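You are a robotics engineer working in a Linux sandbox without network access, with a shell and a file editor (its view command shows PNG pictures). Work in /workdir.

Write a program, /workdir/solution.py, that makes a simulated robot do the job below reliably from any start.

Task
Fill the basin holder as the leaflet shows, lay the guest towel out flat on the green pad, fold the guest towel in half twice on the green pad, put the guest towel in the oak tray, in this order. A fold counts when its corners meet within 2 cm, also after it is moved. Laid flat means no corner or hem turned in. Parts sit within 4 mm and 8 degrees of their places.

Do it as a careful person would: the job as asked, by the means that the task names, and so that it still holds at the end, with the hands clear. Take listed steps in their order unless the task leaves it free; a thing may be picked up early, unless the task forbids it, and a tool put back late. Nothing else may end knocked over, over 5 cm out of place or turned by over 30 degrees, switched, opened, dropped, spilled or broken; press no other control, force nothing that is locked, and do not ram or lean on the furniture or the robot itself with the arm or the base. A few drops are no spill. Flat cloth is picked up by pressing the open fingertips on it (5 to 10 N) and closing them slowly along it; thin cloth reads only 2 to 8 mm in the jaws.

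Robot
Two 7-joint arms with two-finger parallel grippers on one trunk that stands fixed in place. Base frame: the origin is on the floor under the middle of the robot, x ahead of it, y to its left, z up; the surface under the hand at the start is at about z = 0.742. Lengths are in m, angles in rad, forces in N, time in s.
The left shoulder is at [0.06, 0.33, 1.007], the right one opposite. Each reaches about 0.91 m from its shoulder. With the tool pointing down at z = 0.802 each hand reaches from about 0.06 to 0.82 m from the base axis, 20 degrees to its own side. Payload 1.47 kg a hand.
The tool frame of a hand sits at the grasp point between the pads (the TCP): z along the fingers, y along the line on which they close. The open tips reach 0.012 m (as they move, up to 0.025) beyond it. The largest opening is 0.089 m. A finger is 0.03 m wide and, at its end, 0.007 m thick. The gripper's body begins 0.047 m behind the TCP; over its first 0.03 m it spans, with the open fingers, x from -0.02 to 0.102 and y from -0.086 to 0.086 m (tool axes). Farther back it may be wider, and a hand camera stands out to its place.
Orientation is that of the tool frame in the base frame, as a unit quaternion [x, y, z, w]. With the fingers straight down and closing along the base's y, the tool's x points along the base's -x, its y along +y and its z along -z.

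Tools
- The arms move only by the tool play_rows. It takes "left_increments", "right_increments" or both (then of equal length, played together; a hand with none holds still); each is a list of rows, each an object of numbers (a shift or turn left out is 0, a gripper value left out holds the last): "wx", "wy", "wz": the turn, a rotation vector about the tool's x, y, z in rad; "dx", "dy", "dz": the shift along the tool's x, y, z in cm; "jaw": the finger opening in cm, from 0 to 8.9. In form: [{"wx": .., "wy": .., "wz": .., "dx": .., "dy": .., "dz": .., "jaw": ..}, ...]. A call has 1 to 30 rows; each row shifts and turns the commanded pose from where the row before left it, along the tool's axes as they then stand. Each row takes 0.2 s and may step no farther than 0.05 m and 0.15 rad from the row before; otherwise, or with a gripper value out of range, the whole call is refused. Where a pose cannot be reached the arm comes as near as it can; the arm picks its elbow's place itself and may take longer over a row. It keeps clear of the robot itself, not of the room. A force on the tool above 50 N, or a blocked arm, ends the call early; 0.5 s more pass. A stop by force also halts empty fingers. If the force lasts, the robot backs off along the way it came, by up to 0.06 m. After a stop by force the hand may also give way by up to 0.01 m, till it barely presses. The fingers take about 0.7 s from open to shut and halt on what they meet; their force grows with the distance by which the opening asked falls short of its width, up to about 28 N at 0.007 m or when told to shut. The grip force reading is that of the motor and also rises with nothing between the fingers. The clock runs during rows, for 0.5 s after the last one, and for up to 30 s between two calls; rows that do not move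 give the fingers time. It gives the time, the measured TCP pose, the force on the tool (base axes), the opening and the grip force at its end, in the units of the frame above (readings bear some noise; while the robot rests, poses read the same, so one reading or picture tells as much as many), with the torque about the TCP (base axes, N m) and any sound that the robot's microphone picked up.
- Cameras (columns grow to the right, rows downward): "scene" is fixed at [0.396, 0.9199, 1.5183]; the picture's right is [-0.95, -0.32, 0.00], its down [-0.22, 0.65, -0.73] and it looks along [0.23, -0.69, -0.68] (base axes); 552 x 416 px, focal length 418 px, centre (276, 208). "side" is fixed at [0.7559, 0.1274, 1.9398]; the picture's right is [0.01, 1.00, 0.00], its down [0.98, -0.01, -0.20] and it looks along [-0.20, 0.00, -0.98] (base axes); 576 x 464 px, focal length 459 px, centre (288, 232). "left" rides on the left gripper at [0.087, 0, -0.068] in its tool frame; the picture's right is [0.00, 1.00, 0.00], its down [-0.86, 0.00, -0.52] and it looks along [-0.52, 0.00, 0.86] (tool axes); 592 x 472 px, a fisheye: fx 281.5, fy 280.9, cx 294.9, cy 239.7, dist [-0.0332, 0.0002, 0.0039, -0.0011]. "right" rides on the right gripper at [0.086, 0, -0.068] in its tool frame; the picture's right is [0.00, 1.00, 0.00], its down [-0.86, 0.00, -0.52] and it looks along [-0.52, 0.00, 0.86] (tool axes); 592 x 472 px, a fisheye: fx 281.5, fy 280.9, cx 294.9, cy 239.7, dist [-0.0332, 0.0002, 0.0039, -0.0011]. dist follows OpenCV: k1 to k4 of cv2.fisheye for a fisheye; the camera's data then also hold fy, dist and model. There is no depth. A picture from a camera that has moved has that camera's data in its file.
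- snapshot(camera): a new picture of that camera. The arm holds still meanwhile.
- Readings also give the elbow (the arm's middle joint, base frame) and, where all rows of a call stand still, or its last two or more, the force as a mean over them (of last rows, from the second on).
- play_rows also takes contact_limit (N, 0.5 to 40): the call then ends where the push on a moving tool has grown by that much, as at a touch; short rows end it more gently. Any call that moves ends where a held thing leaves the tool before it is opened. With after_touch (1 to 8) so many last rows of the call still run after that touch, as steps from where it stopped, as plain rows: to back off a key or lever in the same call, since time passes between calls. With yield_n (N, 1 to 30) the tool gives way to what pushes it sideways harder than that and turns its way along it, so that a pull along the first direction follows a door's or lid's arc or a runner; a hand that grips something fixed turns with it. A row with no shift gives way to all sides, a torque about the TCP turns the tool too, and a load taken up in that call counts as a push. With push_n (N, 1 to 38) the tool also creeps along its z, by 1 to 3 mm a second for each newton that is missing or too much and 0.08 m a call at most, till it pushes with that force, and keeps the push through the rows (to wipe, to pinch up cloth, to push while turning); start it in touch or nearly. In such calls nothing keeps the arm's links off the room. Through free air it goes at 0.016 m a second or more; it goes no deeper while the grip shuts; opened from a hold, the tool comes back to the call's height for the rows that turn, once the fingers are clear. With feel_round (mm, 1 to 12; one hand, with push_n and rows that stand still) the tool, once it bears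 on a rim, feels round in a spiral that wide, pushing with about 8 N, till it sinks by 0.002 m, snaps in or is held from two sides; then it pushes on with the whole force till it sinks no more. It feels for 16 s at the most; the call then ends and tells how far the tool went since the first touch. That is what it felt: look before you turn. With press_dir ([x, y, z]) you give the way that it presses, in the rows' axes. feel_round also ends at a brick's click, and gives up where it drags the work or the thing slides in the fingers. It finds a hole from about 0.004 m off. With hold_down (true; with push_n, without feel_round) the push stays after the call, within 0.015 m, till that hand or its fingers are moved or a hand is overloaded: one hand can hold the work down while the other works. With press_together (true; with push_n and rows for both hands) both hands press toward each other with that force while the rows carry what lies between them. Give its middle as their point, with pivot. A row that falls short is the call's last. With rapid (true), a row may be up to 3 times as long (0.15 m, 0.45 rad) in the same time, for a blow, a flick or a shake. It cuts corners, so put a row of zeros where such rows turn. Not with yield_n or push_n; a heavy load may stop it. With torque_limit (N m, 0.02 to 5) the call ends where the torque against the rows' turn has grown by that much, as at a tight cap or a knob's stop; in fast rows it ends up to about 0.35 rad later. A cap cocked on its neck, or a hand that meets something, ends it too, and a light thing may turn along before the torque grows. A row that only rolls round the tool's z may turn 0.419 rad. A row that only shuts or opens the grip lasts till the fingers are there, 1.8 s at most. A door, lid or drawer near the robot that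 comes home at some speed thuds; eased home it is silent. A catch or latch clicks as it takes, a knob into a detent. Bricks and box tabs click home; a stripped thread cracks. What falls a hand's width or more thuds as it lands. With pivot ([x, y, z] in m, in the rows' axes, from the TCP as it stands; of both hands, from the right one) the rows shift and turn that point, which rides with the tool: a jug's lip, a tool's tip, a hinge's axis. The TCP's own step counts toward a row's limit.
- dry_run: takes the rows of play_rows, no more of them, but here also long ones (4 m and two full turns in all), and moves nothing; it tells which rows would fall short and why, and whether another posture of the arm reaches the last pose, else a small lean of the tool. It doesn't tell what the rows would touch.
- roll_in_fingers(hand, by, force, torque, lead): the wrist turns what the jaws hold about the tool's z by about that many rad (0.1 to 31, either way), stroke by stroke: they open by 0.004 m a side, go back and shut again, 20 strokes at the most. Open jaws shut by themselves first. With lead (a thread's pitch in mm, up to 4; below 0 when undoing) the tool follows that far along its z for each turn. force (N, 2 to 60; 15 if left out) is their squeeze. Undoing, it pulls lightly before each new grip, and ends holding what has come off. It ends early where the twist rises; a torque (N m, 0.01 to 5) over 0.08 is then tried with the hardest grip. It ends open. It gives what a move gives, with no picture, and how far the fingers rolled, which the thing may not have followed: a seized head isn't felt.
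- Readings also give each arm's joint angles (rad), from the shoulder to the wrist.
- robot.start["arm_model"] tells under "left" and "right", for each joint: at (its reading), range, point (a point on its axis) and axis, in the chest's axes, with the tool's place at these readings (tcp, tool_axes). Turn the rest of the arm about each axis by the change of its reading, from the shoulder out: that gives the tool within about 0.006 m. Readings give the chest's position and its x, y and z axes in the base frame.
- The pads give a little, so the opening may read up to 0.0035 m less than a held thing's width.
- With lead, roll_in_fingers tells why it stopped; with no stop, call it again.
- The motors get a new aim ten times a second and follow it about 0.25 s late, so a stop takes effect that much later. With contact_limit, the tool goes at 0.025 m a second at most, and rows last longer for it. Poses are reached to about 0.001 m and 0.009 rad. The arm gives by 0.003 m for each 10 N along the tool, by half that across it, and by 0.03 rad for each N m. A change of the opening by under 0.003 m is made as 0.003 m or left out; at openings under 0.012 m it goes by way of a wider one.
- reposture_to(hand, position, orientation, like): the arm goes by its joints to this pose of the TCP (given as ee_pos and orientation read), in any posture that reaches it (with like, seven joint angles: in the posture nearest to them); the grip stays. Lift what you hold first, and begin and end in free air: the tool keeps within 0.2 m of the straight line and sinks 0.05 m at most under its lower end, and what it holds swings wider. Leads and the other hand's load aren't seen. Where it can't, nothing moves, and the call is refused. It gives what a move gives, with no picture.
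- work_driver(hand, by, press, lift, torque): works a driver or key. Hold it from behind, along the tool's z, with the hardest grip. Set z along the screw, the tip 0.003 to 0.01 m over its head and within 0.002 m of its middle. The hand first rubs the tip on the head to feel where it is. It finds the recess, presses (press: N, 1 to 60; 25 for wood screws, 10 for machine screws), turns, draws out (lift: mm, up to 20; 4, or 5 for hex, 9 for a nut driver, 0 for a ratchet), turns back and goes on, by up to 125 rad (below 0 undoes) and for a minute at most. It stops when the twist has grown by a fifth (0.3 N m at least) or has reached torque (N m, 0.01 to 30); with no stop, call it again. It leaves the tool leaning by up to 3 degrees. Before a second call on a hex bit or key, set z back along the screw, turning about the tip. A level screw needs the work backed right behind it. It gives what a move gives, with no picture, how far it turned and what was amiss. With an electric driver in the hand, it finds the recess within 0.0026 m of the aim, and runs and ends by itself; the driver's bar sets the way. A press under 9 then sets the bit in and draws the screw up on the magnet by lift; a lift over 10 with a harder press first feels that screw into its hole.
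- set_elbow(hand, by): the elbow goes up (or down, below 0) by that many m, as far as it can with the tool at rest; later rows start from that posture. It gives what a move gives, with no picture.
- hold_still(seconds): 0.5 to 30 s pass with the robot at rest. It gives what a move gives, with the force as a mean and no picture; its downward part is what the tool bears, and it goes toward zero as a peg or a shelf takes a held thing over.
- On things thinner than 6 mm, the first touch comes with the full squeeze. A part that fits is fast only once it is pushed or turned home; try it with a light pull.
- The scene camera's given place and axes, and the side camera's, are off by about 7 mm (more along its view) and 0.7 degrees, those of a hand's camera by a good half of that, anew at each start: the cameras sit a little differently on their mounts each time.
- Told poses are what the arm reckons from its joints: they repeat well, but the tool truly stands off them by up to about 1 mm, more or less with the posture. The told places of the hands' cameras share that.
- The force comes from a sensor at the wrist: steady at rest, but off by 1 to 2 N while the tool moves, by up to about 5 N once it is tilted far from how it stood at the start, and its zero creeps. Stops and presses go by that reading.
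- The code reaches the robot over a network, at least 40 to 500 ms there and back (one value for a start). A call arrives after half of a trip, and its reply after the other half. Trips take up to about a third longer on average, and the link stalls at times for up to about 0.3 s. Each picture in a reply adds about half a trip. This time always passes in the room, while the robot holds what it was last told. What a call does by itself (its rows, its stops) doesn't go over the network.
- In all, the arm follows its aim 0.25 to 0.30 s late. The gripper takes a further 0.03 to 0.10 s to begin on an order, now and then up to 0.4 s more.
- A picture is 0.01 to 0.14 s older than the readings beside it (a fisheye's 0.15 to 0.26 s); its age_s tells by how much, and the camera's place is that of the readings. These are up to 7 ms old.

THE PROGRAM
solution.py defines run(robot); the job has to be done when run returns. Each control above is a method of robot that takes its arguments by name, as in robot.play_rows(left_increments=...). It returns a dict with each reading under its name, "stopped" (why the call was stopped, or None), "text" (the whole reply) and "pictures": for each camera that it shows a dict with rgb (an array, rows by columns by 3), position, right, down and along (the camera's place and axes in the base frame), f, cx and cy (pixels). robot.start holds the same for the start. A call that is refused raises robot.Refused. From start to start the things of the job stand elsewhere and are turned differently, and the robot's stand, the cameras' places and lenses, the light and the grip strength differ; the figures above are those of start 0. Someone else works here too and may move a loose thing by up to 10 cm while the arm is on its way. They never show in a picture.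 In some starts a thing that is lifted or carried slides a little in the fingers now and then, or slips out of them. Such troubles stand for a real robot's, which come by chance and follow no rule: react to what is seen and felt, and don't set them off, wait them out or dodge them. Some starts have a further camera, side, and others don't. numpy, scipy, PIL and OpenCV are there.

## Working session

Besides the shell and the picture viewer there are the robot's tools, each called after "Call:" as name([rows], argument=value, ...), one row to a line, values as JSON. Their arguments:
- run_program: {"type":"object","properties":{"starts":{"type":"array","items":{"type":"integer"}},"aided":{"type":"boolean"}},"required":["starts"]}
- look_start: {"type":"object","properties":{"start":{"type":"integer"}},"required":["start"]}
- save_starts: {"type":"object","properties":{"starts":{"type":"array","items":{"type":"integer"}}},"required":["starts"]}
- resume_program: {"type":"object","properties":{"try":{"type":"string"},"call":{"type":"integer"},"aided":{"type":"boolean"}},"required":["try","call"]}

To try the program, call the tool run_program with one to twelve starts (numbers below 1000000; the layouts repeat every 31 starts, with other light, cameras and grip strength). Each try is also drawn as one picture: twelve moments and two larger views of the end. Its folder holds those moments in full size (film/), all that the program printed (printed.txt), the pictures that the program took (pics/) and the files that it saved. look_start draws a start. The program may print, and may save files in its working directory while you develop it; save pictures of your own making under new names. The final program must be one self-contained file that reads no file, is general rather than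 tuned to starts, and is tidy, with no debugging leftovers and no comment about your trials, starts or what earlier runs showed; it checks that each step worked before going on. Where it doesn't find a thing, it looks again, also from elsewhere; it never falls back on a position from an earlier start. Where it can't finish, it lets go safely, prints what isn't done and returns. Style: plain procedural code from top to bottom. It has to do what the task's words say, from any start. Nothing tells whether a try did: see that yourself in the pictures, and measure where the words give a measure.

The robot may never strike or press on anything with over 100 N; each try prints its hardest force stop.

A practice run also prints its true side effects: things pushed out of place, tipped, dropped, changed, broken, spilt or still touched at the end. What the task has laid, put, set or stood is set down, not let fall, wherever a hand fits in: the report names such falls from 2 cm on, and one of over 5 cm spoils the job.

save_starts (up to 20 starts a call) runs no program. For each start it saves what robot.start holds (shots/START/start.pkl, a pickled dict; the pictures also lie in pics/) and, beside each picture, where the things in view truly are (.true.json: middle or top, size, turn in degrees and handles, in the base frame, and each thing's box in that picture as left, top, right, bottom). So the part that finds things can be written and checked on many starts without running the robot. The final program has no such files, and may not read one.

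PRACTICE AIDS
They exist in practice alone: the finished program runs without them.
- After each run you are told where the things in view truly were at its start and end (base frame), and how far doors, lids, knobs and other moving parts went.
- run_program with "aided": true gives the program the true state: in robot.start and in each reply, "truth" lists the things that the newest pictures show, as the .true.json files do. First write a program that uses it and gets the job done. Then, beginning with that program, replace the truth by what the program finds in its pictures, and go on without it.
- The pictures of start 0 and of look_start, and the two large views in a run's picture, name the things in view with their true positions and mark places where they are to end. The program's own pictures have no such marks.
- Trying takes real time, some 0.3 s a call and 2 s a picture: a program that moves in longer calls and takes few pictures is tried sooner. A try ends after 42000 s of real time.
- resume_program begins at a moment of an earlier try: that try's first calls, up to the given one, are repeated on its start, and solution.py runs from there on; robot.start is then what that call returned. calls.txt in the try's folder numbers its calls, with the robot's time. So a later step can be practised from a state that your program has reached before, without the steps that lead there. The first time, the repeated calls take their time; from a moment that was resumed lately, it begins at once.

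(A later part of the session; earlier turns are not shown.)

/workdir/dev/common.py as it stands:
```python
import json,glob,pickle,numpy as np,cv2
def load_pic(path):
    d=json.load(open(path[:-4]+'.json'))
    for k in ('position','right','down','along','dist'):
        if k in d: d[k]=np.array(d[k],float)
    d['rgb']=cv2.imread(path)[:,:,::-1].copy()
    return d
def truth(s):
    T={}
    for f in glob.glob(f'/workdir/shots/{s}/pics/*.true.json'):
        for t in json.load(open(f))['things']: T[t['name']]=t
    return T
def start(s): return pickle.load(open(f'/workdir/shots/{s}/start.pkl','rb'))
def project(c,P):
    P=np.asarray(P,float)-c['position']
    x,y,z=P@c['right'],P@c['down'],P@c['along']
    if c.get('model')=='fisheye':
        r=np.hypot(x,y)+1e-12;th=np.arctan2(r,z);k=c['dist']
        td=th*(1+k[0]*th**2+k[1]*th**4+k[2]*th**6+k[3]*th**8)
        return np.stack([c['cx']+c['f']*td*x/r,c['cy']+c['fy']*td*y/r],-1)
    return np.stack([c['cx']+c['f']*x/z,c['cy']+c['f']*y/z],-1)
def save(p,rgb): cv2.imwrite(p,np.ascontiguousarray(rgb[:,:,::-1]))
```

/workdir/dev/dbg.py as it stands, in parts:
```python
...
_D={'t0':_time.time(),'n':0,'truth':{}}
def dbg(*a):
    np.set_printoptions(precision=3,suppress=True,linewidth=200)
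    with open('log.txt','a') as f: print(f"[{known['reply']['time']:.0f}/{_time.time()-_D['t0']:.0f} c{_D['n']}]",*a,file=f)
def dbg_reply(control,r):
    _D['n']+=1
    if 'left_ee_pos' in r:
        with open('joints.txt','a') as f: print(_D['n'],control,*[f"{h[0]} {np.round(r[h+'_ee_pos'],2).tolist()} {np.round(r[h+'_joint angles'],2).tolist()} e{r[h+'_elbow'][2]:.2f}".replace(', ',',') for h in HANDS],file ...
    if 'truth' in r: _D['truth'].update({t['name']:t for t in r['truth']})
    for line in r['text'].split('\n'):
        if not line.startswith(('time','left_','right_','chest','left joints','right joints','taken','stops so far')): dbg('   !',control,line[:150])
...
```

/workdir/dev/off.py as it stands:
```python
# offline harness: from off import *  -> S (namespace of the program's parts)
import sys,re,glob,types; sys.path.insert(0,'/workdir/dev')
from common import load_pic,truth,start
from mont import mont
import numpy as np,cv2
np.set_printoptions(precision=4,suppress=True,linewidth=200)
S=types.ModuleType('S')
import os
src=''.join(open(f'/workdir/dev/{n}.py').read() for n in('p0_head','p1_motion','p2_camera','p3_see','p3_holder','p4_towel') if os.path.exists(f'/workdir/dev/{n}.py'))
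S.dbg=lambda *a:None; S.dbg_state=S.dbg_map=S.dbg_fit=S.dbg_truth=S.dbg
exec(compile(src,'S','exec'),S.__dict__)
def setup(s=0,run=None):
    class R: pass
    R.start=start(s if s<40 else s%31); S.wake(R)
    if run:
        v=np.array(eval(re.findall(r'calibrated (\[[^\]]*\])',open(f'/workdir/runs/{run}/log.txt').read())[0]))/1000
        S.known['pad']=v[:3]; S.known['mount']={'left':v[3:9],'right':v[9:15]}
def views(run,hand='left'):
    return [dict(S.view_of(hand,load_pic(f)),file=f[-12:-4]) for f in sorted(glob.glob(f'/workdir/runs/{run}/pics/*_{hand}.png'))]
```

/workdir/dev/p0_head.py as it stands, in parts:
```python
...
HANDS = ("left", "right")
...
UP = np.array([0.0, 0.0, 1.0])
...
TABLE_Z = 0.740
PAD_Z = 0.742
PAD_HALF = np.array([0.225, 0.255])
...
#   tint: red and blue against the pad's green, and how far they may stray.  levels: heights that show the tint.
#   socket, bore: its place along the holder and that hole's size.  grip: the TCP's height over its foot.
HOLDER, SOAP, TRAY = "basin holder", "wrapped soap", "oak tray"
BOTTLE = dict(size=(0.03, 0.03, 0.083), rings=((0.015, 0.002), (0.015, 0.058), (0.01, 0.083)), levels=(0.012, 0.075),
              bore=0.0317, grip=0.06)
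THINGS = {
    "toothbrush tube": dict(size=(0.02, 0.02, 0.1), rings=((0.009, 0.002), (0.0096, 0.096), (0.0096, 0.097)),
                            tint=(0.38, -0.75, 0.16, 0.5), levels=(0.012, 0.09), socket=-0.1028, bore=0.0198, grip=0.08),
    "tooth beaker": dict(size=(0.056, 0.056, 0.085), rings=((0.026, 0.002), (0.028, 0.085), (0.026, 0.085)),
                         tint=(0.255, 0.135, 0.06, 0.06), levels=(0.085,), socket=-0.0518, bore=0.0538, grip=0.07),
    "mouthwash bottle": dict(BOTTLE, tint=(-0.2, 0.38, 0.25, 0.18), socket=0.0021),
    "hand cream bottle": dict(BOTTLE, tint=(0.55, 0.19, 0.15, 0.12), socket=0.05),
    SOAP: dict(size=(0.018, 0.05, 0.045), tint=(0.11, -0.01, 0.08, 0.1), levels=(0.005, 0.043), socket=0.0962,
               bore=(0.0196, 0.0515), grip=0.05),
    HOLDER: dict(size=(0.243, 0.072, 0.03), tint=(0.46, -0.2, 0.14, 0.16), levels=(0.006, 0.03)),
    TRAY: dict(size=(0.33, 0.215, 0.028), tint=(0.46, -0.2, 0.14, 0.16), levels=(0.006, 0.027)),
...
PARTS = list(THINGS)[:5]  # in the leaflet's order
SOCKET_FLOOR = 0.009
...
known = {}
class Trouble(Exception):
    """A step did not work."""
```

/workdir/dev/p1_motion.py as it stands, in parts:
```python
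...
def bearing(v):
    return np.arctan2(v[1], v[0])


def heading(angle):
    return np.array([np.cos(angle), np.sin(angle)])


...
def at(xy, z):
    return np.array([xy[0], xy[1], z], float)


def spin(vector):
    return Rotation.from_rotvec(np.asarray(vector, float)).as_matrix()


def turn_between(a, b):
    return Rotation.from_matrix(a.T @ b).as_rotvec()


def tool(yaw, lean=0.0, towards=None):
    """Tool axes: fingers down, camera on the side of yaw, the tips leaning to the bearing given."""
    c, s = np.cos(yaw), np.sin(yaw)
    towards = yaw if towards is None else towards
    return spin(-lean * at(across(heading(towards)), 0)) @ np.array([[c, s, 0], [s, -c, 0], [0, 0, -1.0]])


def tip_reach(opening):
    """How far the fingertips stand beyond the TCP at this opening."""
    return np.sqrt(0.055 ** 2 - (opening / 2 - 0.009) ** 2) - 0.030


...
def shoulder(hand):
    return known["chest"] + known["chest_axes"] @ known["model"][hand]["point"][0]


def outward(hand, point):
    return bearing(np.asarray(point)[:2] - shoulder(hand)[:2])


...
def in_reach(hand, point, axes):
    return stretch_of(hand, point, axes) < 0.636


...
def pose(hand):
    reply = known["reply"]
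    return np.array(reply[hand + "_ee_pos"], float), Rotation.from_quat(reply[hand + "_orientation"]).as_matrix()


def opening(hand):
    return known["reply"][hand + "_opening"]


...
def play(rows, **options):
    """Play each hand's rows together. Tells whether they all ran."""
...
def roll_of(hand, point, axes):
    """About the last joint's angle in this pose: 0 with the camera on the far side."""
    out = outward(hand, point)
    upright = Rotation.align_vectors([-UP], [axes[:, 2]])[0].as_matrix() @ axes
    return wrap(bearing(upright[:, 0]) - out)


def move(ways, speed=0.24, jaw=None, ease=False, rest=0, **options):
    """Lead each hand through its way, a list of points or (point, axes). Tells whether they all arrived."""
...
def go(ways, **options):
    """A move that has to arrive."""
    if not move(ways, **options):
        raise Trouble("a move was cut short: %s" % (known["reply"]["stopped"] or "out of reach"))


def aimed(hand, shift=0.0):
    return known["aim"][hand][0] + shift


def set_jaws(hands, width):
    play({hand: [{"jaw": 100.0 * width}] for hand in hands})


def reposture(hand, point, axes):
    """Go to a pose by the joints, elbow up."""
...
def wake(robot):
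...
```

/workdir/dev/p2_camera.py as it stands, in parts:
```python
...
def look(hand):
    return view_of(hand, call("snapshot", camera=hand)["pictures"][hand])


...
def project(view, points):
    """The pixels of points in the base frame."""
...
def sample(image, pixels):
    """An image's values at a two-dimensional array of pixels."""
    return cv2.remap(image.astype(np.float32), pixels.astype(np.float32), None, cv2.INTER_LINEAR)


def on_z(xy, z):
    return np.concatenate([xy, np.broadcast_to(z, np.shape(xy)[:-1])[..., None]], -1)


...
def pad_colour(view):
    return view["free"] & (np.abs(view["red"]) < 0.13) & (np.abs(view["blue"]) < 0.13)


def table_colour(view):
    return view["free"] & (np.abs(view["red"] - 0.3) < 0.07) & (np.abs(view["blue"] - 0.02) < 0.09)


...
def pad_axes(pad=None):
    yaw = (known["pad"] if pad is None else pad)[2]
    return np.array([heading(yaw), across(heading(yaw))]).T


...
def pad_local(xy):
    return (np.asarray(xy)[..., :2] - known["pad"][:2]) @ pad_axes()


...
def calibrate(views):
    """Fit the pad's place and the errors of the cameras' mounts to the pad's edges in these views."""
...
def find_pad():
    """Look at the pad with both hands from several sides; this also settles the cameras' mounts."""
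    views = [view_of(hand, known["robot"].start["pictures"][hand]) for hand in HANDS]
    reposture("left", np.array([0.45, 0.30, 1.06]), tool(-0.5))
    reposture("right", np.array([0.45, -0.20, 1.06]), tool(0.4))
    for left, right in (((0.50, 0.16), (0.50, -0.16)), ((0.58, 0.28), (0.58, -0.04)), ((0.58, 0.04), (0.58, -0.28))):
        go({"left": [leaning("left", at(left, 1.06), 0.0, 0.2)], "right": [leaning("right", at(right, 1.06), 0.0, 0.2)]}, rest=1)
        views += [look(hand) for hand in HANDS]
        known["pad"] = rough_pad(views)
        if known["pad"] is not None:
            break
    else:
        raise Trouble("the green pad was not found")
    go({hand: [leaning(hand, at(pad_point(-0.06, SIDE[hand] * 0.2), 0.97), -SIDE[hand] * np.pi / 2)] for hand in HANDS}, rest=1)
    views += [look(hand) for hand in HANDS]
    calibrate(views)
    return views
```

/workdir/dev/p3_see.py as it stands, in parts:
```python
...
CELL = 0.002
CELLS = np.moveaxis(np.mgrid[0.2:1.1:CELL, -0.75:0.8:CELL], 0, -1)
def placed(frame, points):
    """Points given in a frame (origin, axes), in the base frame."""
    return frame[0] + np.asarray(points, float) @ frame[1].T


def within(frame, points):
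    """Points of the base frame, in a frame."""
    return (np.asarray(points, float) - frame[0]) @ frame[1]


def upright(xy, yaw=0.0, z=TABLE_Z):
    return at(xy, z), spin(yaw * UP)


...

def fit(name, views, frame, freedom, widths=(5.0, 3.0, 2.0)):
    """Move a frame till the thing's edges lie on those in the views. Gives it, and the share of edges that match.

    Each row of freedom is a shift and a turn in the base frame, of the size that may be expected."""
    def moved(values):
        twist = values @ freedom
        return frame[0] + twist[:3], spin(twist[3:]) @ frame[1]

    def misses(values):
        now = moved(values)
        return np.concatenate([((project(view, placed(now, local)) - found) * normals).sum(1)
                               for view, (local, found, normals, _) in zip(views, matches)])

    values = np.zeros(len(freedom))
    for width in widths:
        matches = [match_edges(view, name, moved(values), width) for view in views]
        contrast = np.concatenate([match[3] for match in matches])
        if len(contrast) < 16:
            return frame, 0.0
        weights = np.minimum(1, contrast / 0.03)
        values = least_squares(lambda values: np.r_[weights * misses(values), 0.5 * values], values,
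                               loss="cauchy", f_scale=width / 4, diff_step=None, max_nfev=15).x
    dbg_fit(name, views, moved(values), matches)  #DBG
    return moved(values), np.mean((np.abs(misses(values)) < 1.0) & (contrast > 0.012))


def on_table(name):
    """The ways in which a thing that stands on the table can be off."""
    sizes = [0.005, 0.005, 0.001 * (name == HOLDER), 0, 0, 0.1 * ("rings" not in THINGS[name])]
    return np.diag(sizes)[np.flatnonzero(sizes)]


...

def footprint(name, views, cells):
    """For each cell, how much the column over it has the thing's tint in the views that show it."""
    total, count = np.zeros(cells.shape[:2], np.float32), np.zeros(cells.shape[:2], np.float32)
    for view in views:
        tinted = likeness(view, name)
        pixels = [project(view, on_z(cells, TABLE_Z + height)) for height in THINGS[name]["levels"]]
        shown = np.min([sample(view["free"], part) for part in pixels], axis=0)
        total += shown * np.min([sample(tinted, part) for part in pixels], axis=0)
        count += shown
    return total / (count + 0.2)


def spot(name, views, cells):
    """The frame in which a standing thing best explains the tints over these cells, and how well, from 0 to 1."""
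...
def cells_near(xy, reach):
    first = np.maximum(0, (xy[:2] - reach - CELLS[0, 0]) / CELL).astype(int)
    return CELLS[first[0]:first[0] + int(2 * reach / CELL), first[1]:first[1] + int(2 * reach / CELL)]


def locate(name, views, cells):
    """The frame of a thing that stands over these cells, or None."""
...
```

```bash
cd /workdir; cat > dev/p3_holder.py <<'P'
# ---------------------------------------------------------------- planning grips

OVER_ALL = TABLE_Z + 0.122  # above every part, in the holder or not


def hand_points(width):
    """Points on the hand's outside in the tool frame, at this opening."""
    tip, half = tip_reach(width), width / 2
    fingers = [(x, side * (half + y), tip - back) for x in (-0.016, 0, 0.016) for side in (1, -1)
               for y, back in ((0, 0), (0.008, 0), (0, 0.02), (0.014, 0.02), (0.026, 0.04), (0.041, 0.058))]
    body = [(x, y, -0.047) for x in np.linspace(-0.02, 0.102, 8) for y in np.linspace(-1, 1, 9) * (half + 0.041 if x < 0.03 else 0.05)]
    wrist = [(*(0.048 * heading(angle)), z) for angle in np.arange(12) * np.pi / 6 for z in (-0.08, -0.12, -0.16, -0.2, -0.25)]
    return np.array(fingers + body + wrist)


def clearance(points, but):
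    """How far these points keep from the table and from all things but the one named."""
    least = points[:, 2].min() - PAD_Z + 0.006
    for name, frame in known["frames"].items():
        if name != but:
            size, local = np.array(THINGS[name]["size"]), within(frame, points)
            beside = np.abs(local[:, :2]) - size[:2] / 2
            beside = np.hypot(*local[:, :2].T) - size[0] / 2 if "rings" in THINGS[name] else beside.max(1)
            least = min(least, np.maximum(beside, local[:, 2] - size[2]).max(0, keepdims=True)[0] if len(points) == 1
                        else np.maximum(beside, local[:, 2] - size[2]).min())
    return least


def best_pose(name, point, yaws, pitch, width, depth):
    """The cheapest pose at this pitch that has the point so deep between the pads, and its cost; None if there is none."""
    best, least = None, np.inf
    for yaw in yaws:
        axes = tool(yaw, pitch)
        tcp = point - depth * axes[:, 2]
        roll = abs(roll_of("left", tcp, axes))
        if roll < 2.85 and in_reach("left", tcp, axes) and in_reach("left", tcp + 0.125 * UP, axes):
            room = clearance(placed((tcp, axes), hand_points(width)), name)
            cost = 0.03 * roll + 40 * max(0, 0.012 - room) + 0.5 * abs(pitch)
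            if room > 0.002 and cost < least:
                best, least = (tcp, axes), cost
    return best, least


def grip_yaws(name, frame, narrow):
    """The turns of the hand in which it can hold a standing part."""
    if "rings" in THINGS[name]:
        return np.arange(24) * np.pi / 12
    return bearing(frame[1][:, 0]) + narrow * np.pi / 2 + np.array([0, np.pi])


def plan_move(name, goal, tips=False, narrow=False):
    """The poses for taking a standing part and for setting it in the frame goal, and its width; or None.

    With tips it is held by its top between the fingertips; with narrow, by its narrow way."""
    thing, frame = THINGS[name], known["frames"][name]
    width = thing["size"][0 if narrow else 1]
    height, depth = (thing["size"][2] - 0.009, 0.016) if tips else (thing["grip"], 0.01)
    if tips and "rings" in thing:
        width = 2 * thing["rings"][2][0]
    best, least = None, np.inf
    for pitch in np.r_[0, np.arange(-0.3, 1.2, 0.1)]:
        take, cost = best_pose(name, placed(frame, height * UP), grip_yaws(name, frame, narrow), pitch, width + 0.02, depth)
        if cost < least:
            leave, more = best_pose(name, placed(goal, height * UP), grip_yaws(name, goal, narrow), pitch, width + 0.012, depth)
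            if cost + more < least:
                best, least = (take, leave, width), cost + more
    dbg("plan", name, least, best and [(p[0], bearing(p[1][:, 0]), np.arccos(-p[1][2, 2])) for p in best[:2]])  #DBG
    return best


def seat_of(name):
    holder = known["frames"][HOLDER]
    return placed(holder, [THINGS[name]["socket"], 0, SOCKET_FLOOR]), holder[1]


def free_place(name):
    """The frame of a bare place near the holder that is easy to reach."""
    room = ndimage.distance_transform_edt(known["bare"]) * CELL
    for other, frame in known["frames"].items():
        if other != name:
            beside = np.abs(within(frame, on_z(CELLS, TABLE_Z))[..., :2]) - np.array(THINGS[other]["size"][:2]) / 2
            room = np.minimum(room, beside.max(-1))
    step = np.abs((np.abs(pad_local(CELLS)) - PAD_HALF).max(-1))
    reach = np.linalg.norm(CELLS - shoulder("left")[:2], axis=-1)
    merit = np.minimum(room, 0.08) - 0.1 * np.abs(reach - 0.52) - 0.03 * np.linalg.norm(CELLS - known["frames"][HOLDER][0][:2], axis=-1)
    xy = CELLS[np.unravel_index(np.argmax(merit - (step < 0.04)), merit.shape)]
    return upright(xy, outward("left", xy), level_at(xy))


def level_at(xy):
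    return PAD_Z if (np.abs(pad_local(xy)) < PAD_HALF).all() else TABLE_Z


# ---------------------------------------------------------------- filling the holder

def side_views(turn=0):
    """Look over the table's left side from three places."""
    views = []
    for x, y, yaw, lean in ((0.64, 0.24, 0.0, 0.45), (0.55, 0.47, 0.0, 0.45), (0.47, 0.36, -1.2, 0.2)):
        rise(["left"])
        go({"left": [(np.array([x, y, 1.06]) + 0.05 * at(heading(2.0 * turn) * (turn > 0), 0), tool(yaw + 0.5 * np.sin(2.0 * turn), lean))]},
           jaw=0.088, rest=2)
        views.append(look("left"))
    return views


def take_stock(views=None):
    """Find the holder and the parts, looking again from elsewhere for those that are missed."""
    cells = cells_near(np.array([0.63, 0.36]), 0.42)
    for turn in range(3):
        views = side_views(turn) if turn or views is None else views
        known["frames"].pop(HOLDER, None)
        holder = locate(HOLDER, views, cells)
        if holder is None:
            continue
        note_holder(holder)
        known["seated"] = [name for name in known["seated"] if is_seated(name, views)]
        for name in PARTS:
            if name not in known["seated"]:
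                known["frames"].pop(name, None)
                frame = locate(name, views, cells)
                if frame is not None:
                    known["frames"][name] = at(frame[0], level_at(frame[0])), frame[1]
                if (frame is None or np.linalg.norm(frame[0] - seat_of(name)[0]) < 0.03) and is_seated(name, views):
                    known["seated"].append(name)
        note_holder(holder)
        known["bare"] = np.zeros(CELLS.shape[:2], bool)
        for view in views:
            known["bare"] |= sample(pad_colour(view) | table_colour(view), project(view, on_z(CELLS, TABLE_Z))) > 0.5
        known["bare"] = ndimage.binary_closing(known["bare"], iterations=2)
        dbg_truth("stock")  #DBG
        if all(name in known["frames"] for name in PARTS):
            return
    if HOLDER not in known["frames"]:
        raise Trouble("the holder was not found")


def note_holder(frame):
    """Keep the holder's frame and those of the parts in it, and the place where it belongs."""
    if "home" not in known or np.linalg.norm(frame[0] - known["holder_seen"]) > 0.025:
        known["home"] = frame
    known["frames"][HOLDER], known["holder_seen"] = frame, frame[0]
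    known["frames"].update({name: seat_of(name) for name in known["seated"]})


def is_seated(name, views):
    """Whether the views show this part standing at the bottom of its socket."""
    seat = seat_of(name)
    frame, share = fit(name, views, seat, np.diag([0.001, 0.001, 0.005, 0.02, 0.02, 0.02]), (4.0, 3.0, 2.0))
    tinted = spot(name, views, cells_near(seat[0], 0.008), seat[0][2], THINGS[name]["levels"][-1:])[1]
    dbg("seated?", name, frame[0] - seat[0], frame[1][:, 2], round(share, 2), round(float(tinted), 2))  #DBG
    return share > 0.45 and tinted > 0.15 and abs(frame[0][2] - seat[0][2]) < 0.004


def look_again(name, view):
    """Bring a thing's frame up to date from a close view. Gives how far it was off."""
    old = known["frames"][name]
    frame, share = fit(name, [view], old, on_table(name), (9.0, 5.0, 2.0))
    dbg("again", name, frame[0] - old[0], round(share, 2))  #DBG
    if share < 0.6:
        frame = locate(name, [view], cells_near(old[0], 0.2))
    if frame is None:
        raise Trouble("the %s is no longer where it was" % name)
    if name == HOLDER:
        note_holder(frame)
    known["frames"][name] = frame
    return np.linalg.norm((frame[0] - old[0])[:2]) + 0.03 * np.linalg.norm(turn_between(old[1], frame[1]))


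def hover(point, axes):
    """The pose straight over this one with the whole hand above all parts."""
    return point + UP * max(0.0, OVER_ALL - placed((point, axes), hand_points(0.05))[:, 2].min()), axes


def rise(hands):
    """Lift empty hands above all parts and bring their elbows up."""
    low = {hand: [hover(*known["aim"][hand])] for hand in hands if hover(*known["aim"][hand])[0][2] > aimed(hand)[2] + 0.003}
    if low:
        move(low, speed=0.12)
    for hand in hands:
        if abs(known["reply"][hand + "_joint angles"][2]) > 0.7:
            reposture(hand, *known["aim"][hand])


def take_part(name, goal, **way):
    """Look at a standing part from close by, grip it and lift it. Gives the pose for setting it down, and its width."""
    for _ in range(4):
        plan = plan_move(name, goal, **way)
        if plan is None:
            raise Trouble("there is no way to grip the %s" % name)
        (point, axes), leave, width = plan
        rise(["left"])
        go({"left": [hover(point - 0.07 * axes[:, 2], axes)]}, jaw=width + 0.02, rest=3)
        before, view = known["frames"][name], look("left")
        off = look_again(name, view)
        for other in PARTS:
            if other != name and other in known["frames"] and other not in known["seated"]:
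                frame = locate(other, [view], cells_near(before[0], 0.13))
                if frame is not None and np.linalg.norm(frame[0] - known["frames"][other][0]) > 0.012:
                    known["frames"][other], off = frame, 1.0
        if off < 0.006:
            break
    else:
        raise Trouble("the %s does not stay in its place" % name)
    frame = known["frames"][name]
    point, axes = placed(frame, within(before, point)), frame[1] @ before[1].T @ axes
    go({"left": [hover(point, axes), at(point, min(hover(point, axes)[0][2], point[2] + 0.045))]}, speed=0.12)
    go({"left": [point]}, contact_limit=6.0)
    set_jaws(["left"], 0.0)
    dbg_truth("gripped %.4f" % opening("left"), name)  #DBG
    if abs(opening("left") + 0.001 - width) > 0.005:
        raise Trouble("the fingers missed the %s" % name)
    held = within(pose("left"), frame[0]) * [1, 0, 1], axes.T @ frame[1]
    known["held"] = name, held, width
    del known["frames"][name]
    go({"left": [point + 0.02 * UP]}, speed=0.08)
    go({"left": [point + (OVER_ALL - frame[0][2]) * UP]}, speed=0.16)
    return leave


def held_frame():
    """The frame of the part in the hand."""
    (point, axes), (offset, turn) = pose("left"), known["held"][1]
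    return point + axes @ offset, axes @ turn


def check_hold(view):
    """Make sure that the part is still in the fingers, and note it if it has slid."""
    name, _, width = known["held"]
    if abs(opening("left") + 0.001 - width) > 0.012:
        raise Trouble("the %s slipped out of the fingers" % name)
    (point, axes), old = pose("left"), held_frame()
    freedom = np.array([[*(0.003 * axes[:, 0]), 0, 0, 0], [*(0.0005 * axes[:, 1]), 0, 0, 0], [*(0.003 * axes[:, 2]), 0, 0, 0],
                        0.05 * np.r_[np.cross(axes[:, 1], old[0] - point), axes[:, 1]]])
    frame, share = max((fit(name, [view], old, freedom, widths) for widths in ((4.0, 2.0), (25.0, 12.0, 6.0, 3.0, 2.0))), key=lambda result: result[1])
    dbg("hold", axes.T @ (frame[0] - old[0]), turn_between(old[1], frame[1]) @ old[1].T @ axes, round(share, 2))  #DBG
    dbg_truth("hold", name)  #DBG
    if share > 0.5 and np.linalg.norm(frame[0] - old[0]) > 0.002:
        known["held"] = name, (within((point, axes), frame[0]), axes.T @ frame[1]), width


def pose_for(foot, axes):
    """The hand's pose, nearest to these axes, that has the held part upright with its foot at this point."""
    offset, turn = known["held"][1]
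    axes = Rotation.align_vectors([UP], [axes @ turn[:, 2]])[0].as_matrix() @ axes
    return foot - axes @ offset, axes


def open_and_rise():
    """Let go of the part that stands in place, and lift the hand off it."""
    set_jaws(["left"], min(0.088, known.pop("held")[2] + 0.012))
    go({"left": [aimed("left", 0.025 * UP)]}, speed=0.06)
    go({"left": [hover(*known["aim"]["left"])]}, speed=0.12, rest=3)


def set_down(goal, axes):
    """Stand the held part on a free place."""
    go({"left": [pose_for(at(held_frame()[0], OVER_ALL), known["aim"]["left"][1]), pose_for(at(goal[0], OVER_ALL), axes)]}, speed=0.2, rest=2)
    check_hold(look("left"))
    go({"left": [pose_for(goal[0] + 0.025 * UP, axes)]}, speed=0.12)
    move({"left": [aimed("left", -0.035 * UP)]}, contact_limit=3.0)
    open_and_rise()


def insert(name, axes):
    """Carry the held part over its socket, aim by sight and push it home."""
    axes = known["frames"][HOLDER][1].T @ axes
    for height in (OVER_ALL, OVER_ALL, OVER_ALL, TABLE_Z + 0.045):
        if height == OVER_ALL and np.linalg.norm(held_frame()[0] - at(seat_of(name)[0], height)) < 0.01:
            continue
        go({"left": [pose_for(at(seat_of(name)[0], height), known["frames"][HOLDER][1] @ axes)]}, speed=0.2 if height == OVER_ALL else 0.1, rest=3)
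        view = look("left")
        check_hold(view)
        known["frames"][name] = held_frame()
        off = look_again(HOLDER, view)
        del known["frames"][name]
    if off > 0.01:
        raise Trouble("the holder has moved")
    seat, axes = seat_of(name)[0], known["frames"][HOLDER][1] @ axes
    go({"left": [pose_for(at(seat, TABLE_Z + 0.042), axes)]}, speed=0.05, rest=1)
    move({"left": [pose_for(seat - 0.005 * UP, axes)]}, speed=0.02, contact_limit=6.0)
    dbg_truth("pushed %.4f" % (held_frame()[0][2] - seat[2]), name)  #DBG
    if held_frame()[0][2] > seat[2] + 0.012:
        play({"left": [{"dz": 0.0}] * 10}, push_n=8.0, feel_round=4.0, press_dir=(-pose("left")[1][2]).tolist())
        known["aim"]["left"] = pose("left")
        dbg_truth("felt %.4f" % (held_frame()[0][2] - seat[2]), name)  #DBG
    if seat[2] + 0.002 < held_frame()[0][2] < seat[2] + 0.017:
        move({"left": [aimed("left", (seat[2] - 0.003 - held_frame()[0][2]) * UP)]}, speed=0.02, contact_limit=10.0)
    if held_frame()[0][2] > seat[2] + 0.012:
        raise Trouble("the %s does not go into its socket" % name)
    open_and_rise()


def put_in_holder(name):
    """One try at bringing a part into its socket, or at least to where it can be gripped for that."""
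    if name not in known["frames"]:
        raise Trouble("the %s was not found standing" % name)
    if plan_move(name, seat_of(name)) is None:
        goal = free_place(name)
        ways = [dict(), dict(narrow=True), dict(tips=True), dict(tips=True, narrow=True)]
        way = next((way for way in ways if plan_move(name, goal, **way)), {})
        set_down(goal, take_part(name, goal, **way)[1])
        take_stock()
        return
    insert(name, take_part(name, seat_of(name))[1])
    view = look("left")
    known["seated"].append(name)
    note_holder(known["frames"][HOLDER])
    look_again(HOLDER, view)
    dbg_truth("released", name)  #DBG
    if not is_seated(name, [view]):
        raise Trouble("the %s does not sit in its socket" % name)


def free_the_hand():
    """After a mishap: set down what the left hand still holds, or else open it and lift it."""
    known["aim"]["left"] = pose("left")
    if "held" in known and abs(opening("left") + 0.001 - known["held"][2]) < 0.012:
        goal = free_place(known["held"][0])
        set_down(goal, tool(outward("left", goal[0]), np.arcsin(known["aim"]["left"][1][2, 0])))
    else:
        known.pop("held", None)
        set_jaws(["left"], min(0.088, opening("left") + 0.012))
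    rise(["left"])


def fill_holder(views):
    take_stock(views)
    for name in PARTS:
        for _ in range(6):
            if name in known["seated"]:
                break
            try:
                put_in_holder(name)
            except Trouble as trouble:
                print("Trying again, as", trouble)
                dbg("TROUBLE", trouble)  #DBG
                free_the_hand()
                take_stock()
        if name not in known["seated"]:
            raise Trouble("the %s could not be put in the holder" % name)


def holder_side(frame):
    """How far to the left of the pad's middle the holder begins."""
    length, width, _ = THINGS[HOLDER]["size"]
    return pad_local(placed(frame, [(a * length / 2, b * width / 2, 0) for a in (1, -1) for b in (1, -1)]))[:, 1].min()


def make_room():
    """If the holder stands on the pad, slide it aside by its end, no farther than it may be off its place."""
    frame, home = known["frames"][HOLDER], known["home"]
    if holder_side(frame) > 0.245:
        return
    goals = [(at(home[0][:2] + shift * pad_axes()[:, 1], frame[0][2]), spin(turn * UP) @ home[1])
             for shift in np.arange(0.0, 0.0421, 0.007) for turn in np.linspace(-0.36, 0.36, 13)]
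    goal = max(goals, key=lambda goal: min(holder_side(goal), 0.26) - 0.02 * np.linalg.norm(turn_between(frame[1], goal[1]))
               - 0.1 * np.linalg.norm(goal[0] - frame[0]))
    end = [0.108, 0, 0.027]
    yaws = bearing(frame[1][:, 0]) + np.array([0, np.pi])
    del known["frames"][SOAP]
    grip, _ = min((best_pose(HOLDER, placed(frame, end), yaws, pitch, 0.088, 0.002) for pitch in np.arange(-0.3, 0.8, 0.1)), key=lambda result: result[1])
    note_holder(frame)
    dbg("nudge", holder_side(frame), holder_side(goal), grip)  #DBG
    if grip is None:
        return
    rise(["left"])
    go({"left": [hover(*grip)]}, jaw=0.088, rest=3)
    if look_again(HOLDER, look("left")) > 0.004:
        raise Trouble("the holder has moved")
    go({"left": [grip[0] + 0.04 * UP]}, speed=0.1)
    go({"left": [grip[0]]}, contact_limit=6.0)
    set_jaws(["left"], 0.0)
    if abs(opening("left") - THINGS[HOLDER]["size"][1]) < 0.005:
        move({"left": [(placed(goal, within(frame, grip[0])) + 0.001 * UP, goal[1] @ frame[1].T @ grip[1])]}, speed=0.02, contact_limit=20.0)
    set_jaws(["left"], 0.088)
    rise(["left"])
    known["holder_seen"] = goal[0]
    dbg_truth("nudged", HOLDER)  #DBG


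P
python3 - <<'P'
s=open('/workdir/dev/p3_holder.py').read()
s=s.replace("""            least = min(least, np.maximum(beside, local[:, 2] - size[2]).max(0, keepdims=True)[0] if len(points) == 1
                        else np.maximum(beside, local[:, 2] - size[2]).min())""","""            least = min(least, np.maximum(beside, local[:, 2] - size[2]).min())""")
s=s.replace("""    tinted = spot(name, views, cells_near(seat[0], 0.008), seat[0][2], THINGS[name]["levels"][-1:])[1]
""","""    tinted = footprint(name, views, cells_near(seat[0], 0.004), [seat[0][2] + THINGS[name]["levels"][-1]]).mean()
""").replace("tinted > 0.15","tinted > 0.3")
open('/workdir/dev/p3_holder.py','w').write(s)
s=open('/workdir/dev/p3_see.py').read()
s=s.replace("def footprint(name, views, cells):","def footprint(name, views, cells, levels):").replace('how much the column over it has','how much the points over it at all these levels have')
s=s.replace("""on_z(cells, TABLE_Z + height)) for height in THINGS[name]["levels"]]""","on_z(cells, z)) for z in levels]")
s=s.replace("""footprint(name, views, cells)
""","""footprint(name, views, cells, TABLE_Z + np.array(THINGS[name]["levels"]))
""")
s=s.replace("widths=(5.0, 3.0, 2.0)","widths=(7.0, 5.0, 3.0, 2.0)").replace(", diff_step=None","")
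open('/workdir/dev/p3_see.py','w').write(s)
s=open('/workdir/dev/p0_head.py').read()
s=s.replace("grip=0.06)","grip=0.05)").replace("grip=0.08)","grip=0.07)").replace("grip=0.07),\n    \"mouth","grip=0.062),\n    \"mouth").replace("grip=0.05),\n    HOLDER","grip=0.04),\n    HOLDER").replace("the TCP's height over its foot","where the pads hold it, over its foot")
open('/workdir/dev/p0_head.py','w').write(s)
s=open('/workdir/dev/p2_camera.py').read()
s=s.replace("""    views += [look(hand) for hand in HANDS]
    calibrate(views)
    return views
""","""    return views + [look(hand) for hand in HANDS]
""").replace("from several sides; this also settles the cameras' mounts.","from several sides, and give those views.")
open('/workdir/dev/p2_camera.py','w').write(s)
P
grep -n "grip=" dev/p0_head.py | cut -c1-40,90-200
cat >> dev/dbg.py <<'P'


def dbg_fit(*a): pass
_N={'toothbrush tube':'tube','tooth beaker':'beak','mouthwash bottle':'blue','hand cream bottle':'pink','wrapped soap':'soap','basin holder':'hold'}
def dbg_truth(tag,name=None):
    out=[]
    for n in ([name] if name else _N):
        t=_D['truth'].get(n)
        f=held_frame() if known.get('held',[0])[0]==n else known['frames'].get(n)
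        if not t: continue
        e='?' if f is None else np.round(1000*(placed(f,[0,0,THINGS[n]['size'][2]/2])-t['centre'])).astype(int).tolist()
        out.append(f"{_N[n]}{e}"+(f" tilt{t['tilt']} foot{t['foot_top_z'][0]}" if name or t['tilt']>3 else ''))
    dbg(tag,'ERR',*out)
P
cat > dev/e10.py <<'P'
def run(robot):
    wake(robot)
    if "truth" in robot.start: _D['truth'].update({t['name']:t for t in robot.start['truth']})
    try:
        views=find_pad()
        go({'right':[(np.array([0.4,-0.4,1.02]),tool(0.0))]})
        more=side_views(); calibrate(views+more)
        fill_holder([v for v in views if v['hand']=='left']+more)
        make_room(); take_stock(); dbg('END',known['seated'],holder_side(known['frames'][HOLDER]))
    except Trouble as e: dbg('FAILED',e); print('FAILED',e)
P
cat > dev/t_plan.py <<'P'
import sys,time; sys.path.insert(0,'dev')
from off import *
for s in range(31):
    setup(s); T={**(truth(s+31) if s<9 else {}),**truth(s)}; K=S.known
    pad=T['green pad']['top'] if 'green pad' in T else (np.array(T['oak tray']['centre'])+[.04,.39,0] if 'oak tray' in T else np.array(T['guest towel']['centre'])+[.04,.05,0])
    K['pad']=np.array([pad[0],pad[1],0.]); K['bare']=np.ones(S.CELLS.shape[:2],bool)
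    for n in S.PARTS+[S.HOLDER]:
        if n in T: K['frames'][n]=S.upright(T[n]['centre'],np.radians(T[n]['yaw']))
    out=[]
    for n in S.PARTS:
        if n in K['frames']:
            p=S.plan_move(n,S.seat_of(n))
            if p is None:
                g=S.free_place(n); ws=[w for w in(dict(),dict(narrow=True),dict(tips=True),dict(tips=True,narrow=True)) if S.plan_move(n,g,**w)]
                K['frames'][n]=g; out.append(f'RELOC{ws[:1]}{S.plan_move(n,S.seat_of(n)) is not None}')
            else:
                room=[S.clearance(S.placed(q,S.hand_points(p[2]+w)),n) for q,w in zip(p[:2],(.02,.012))]
                out.append('%.1f/%d/%d'%(np.arcsin(p[0][1][2,0]),min(99,room[0]*1000),room[1]*1000))
        else: out.append('-')
        K['seated'].append(n); S.note_holder(K['frames'][S.HOLDER])
    f=K['frames'][S.HOLDER]; del K['frames'][S.SOAP]
    g,c=min((S.best_pose(S.HOLDER,S.placed(f,[.108,0,.027]),S.bearing(f[1][:,0])+np.array([0,np.pi]),p,.088,.002) for p in np.arange(-.3,.8,.1)),key=lambda r:r[1])
    print(s,*out,'| side %.2f'%S.holder_side(f),g and '%.1f %.2f'%(np.arcsin(g[1][2,0]),c))
P
python3 dev/t_plan.py
```

```text
25:              bore=0.0317, grip=0.05)
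28:                            tint=(0.3t=-0.1028, bore=0.0198, grip=0.07),
30:                         tint=(0.255,518, bore=0.0538, grip=0.062),
34:               bore=(0.0196, 0.0515),
0 0.0/31/34 0.0/31/21 0.0/41/12 0.0/41/15 0.0/35/8 | side 0.22 0.0 0.00
1 0.5/54/28 0.0/35/18 0.1/14/11 0.0/40/15 0.0/35/8 | side 0.27 0.6 0.30
2 0.3/18/30 0.0/50/20 0.2/38/12 0.0/41/15 0.0/18/8 | side 0.27 0.0 0.00
3 0.0/20/34 0.3/54/17 0.0/12/15 0.0/16/15 0.0/35/8 | side 0.36 0.0 0.04
4 0.1/32/32 0.0/36/18 0.3/26/9 0.0/41/15 0.3/31/4 | side 0.27 0.6 0.31
5 0.1/42/32 0.0/21/18 0.3/37/11 0.0/26/15 0.0/28/8 | side 0.14 0.0 0.05
6 0.3/45/30 0.0/16/18 0.0/41/13 0.0/41/12 0.0/35/8 | side 0.16 0.0 0.01
7 0.3/37/30 0.0/35/18 0.1/39/12 0.0/41/15 0.0/35/8 | side 0.18 0.0 0.09
8 0.0/12/34 0.0/50/19 0.0/30/15 0.0/41/15 0.0/35/8 | side 0.28 0.0 0.01
9 0.0/16/34 0.0/30/11 0.0/41/13 0.0/41/15 0.0/35/8 | side 0.14 0.0 0.06
10 0.0/32/34 0.4/53/15 0.0/41/13 0.0/41/15 0.0/35/8 | side 0.27 0.0 0.00
11 0.0/50/29 0.0/36/18 0.1/39/11 0.0/41/15 0.0/17/8 | side 0.26 0.6 0.30
12 0.0/52/34 0.0/36/17 0.1/39/12 0.0/41/15 0.2/32/5 | side 0.17 0.0 0.07
13 0.1/27/32 0.3/54/27 0.1/39/10 0.0/12/15 RELOC[{}]True | side 0.28 0.6 0.30
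14 0.0/12/34 0.0/36/18 0.0/41/14 0.0/41/15 0.0/35/8 | side 0.21 0.0 0.01
15 0.0/26/34 0.0/45/21 0.3/37/11 0.0/17/15 0.0/35/8 | side 0.30 0.0 0.00
16 0.0/39/34 0.0/59/19 0.0/24/13 0.0/14/12 0.0/35/8 | side 0.32 0.0 0.08
17 0.0/11/34 0.0/17/14 0.0/41/12 0.0/41/13 0.0/35/8 | side 0.25 0.0 0.04
18 0.2/18/31 0.0/54/18 RELOC[{'tips': True}]True 0.0/41/15 RELOC[{}]True | side 0.24 0.0 0.01
19 0.0/17/34 0.0/59/13 0.2/24/12 0.0/41/14 0.0/29/8 | side 0.40 0.0 0.04
20 0.0/35/34 0.0/49/19 0.0/41/15 0.0/41/15 0.0/35/8 | side 0.20 0.0 0.01
21 0.0/31/33 0.0/11/21 0.0/17/13 0.0/12/15 0.0/35/8 | side 0.33 0.0 0.00
22 0.0/36/34 0.0/36/19 0.0/41/14 0.0/19/15 0.0/35/8 | side 0.20 0.0 0.08
23 0.3/38/30 0.2/14/19 0.1/13/13 0.0/41/15 0.0/35/8 | side 0.14 0.0 0.05
24 0.0/11/34 0.0/28/13 0.0/20/12 0.0/41/12 0.0/35/8 | side 0.18 0.0 0.03
25 0.0/26/21 0.0/26/19 0.0/28/14 0.0/14/15 RELOC[{}]True | side 0.31 0.0 0.00
26 0.0/26/34 0.0/16/18 0.1/39/13 0.0/13/15 RELOC[{'narrow': True}]True | side 0.26 0.0 0.01
27 0.0/26/34 0.0/59/19 0.0/18/15 0.0/41/15 0.0/35/8 | side 0.24 0.0 0.00
28 0.1/44/32 0.0/39/18 0.0/41/13 0.0/41/15 0.0/35/8 | side 0.22 0.0 0.00
29 0.0/26/34 0.0/45/21 0.1/35/13 0.0/41/15 -0.1/3/7 | side 0.29 0.0 0.00
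30 0.0/15/34 0.0/53/14 0.0/33/12 0.0/29/13 0.0/14/8 | side 0.15 0.0 0.03
```

```bash
cd /workdir; ls dev; wc -l dev/*.py; cat dev/build.sh
```

```text
build.sh
col.py
common.py
dbg.py
e1.py
e10.py
e2.py
e3.py
e4.py
e5.py
e6.py
e6lib.py
e7.py
e8.py
e9.py
leaf.py
lg.sh
lib0.py
map.py
maps.sh
mkres.py
mont.py
off.py
p0_head.py
p1_motion.py
p2_camera.py
p3_holder.py
p3_see.py
p4_towel.py
rect.py
res.py
t_cal.py
t_cal2.py
t_plan.py
t_see.py
tab.py
tow.py
    30 dev/col.py
    22 dev/common.py
    43 dev/dbg.py
    13 dev/e1.py
    10 dev/e10.py
    21 dev/e2.py
    36 dev/e3.py
    31 dev/e4.py
    41 dev/e5.py
    18 dev/e6.py
    34 dev/e6lib.py
    22 dev/e7.py
    23 dev/e8.py
    18 dev/e9.py
    21 dev/leaf.py
   122 dev/lib0.py
    26 dev/map.py
    19 dev/mkres.py
    18 dev/mont.py
    19 dev/off.py
    48 dev/p0_head.py
   229 dev/p1_motion.py
   179 dev/p2_camera.py
   380 dev/p3_holder.py
   182 dev/p3_see.py
   357 dev/p4_towel.py
    30 dev/rect.py
    11 dev/res.py
    12 dev/t_cal.py
    23 dev/t_cal2.py
    23 dev/t_plan.py
    27 dev/t_see.py
    13 dev/tab.py
    16 dev/tow.py
  2117 total
#!/bin/bash
# usage: build.sh [final] files...
cd /workdir
if [ "$1" = final ]; then shift; cat dev/p0_head.py "$@" | grep -v '#DBG' > solution.py
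else cat dev/p0_head.py dev/dbg.py "$@" > solution.py; fi
python3 -m py_compile solution.py && wc -l solution.py
```

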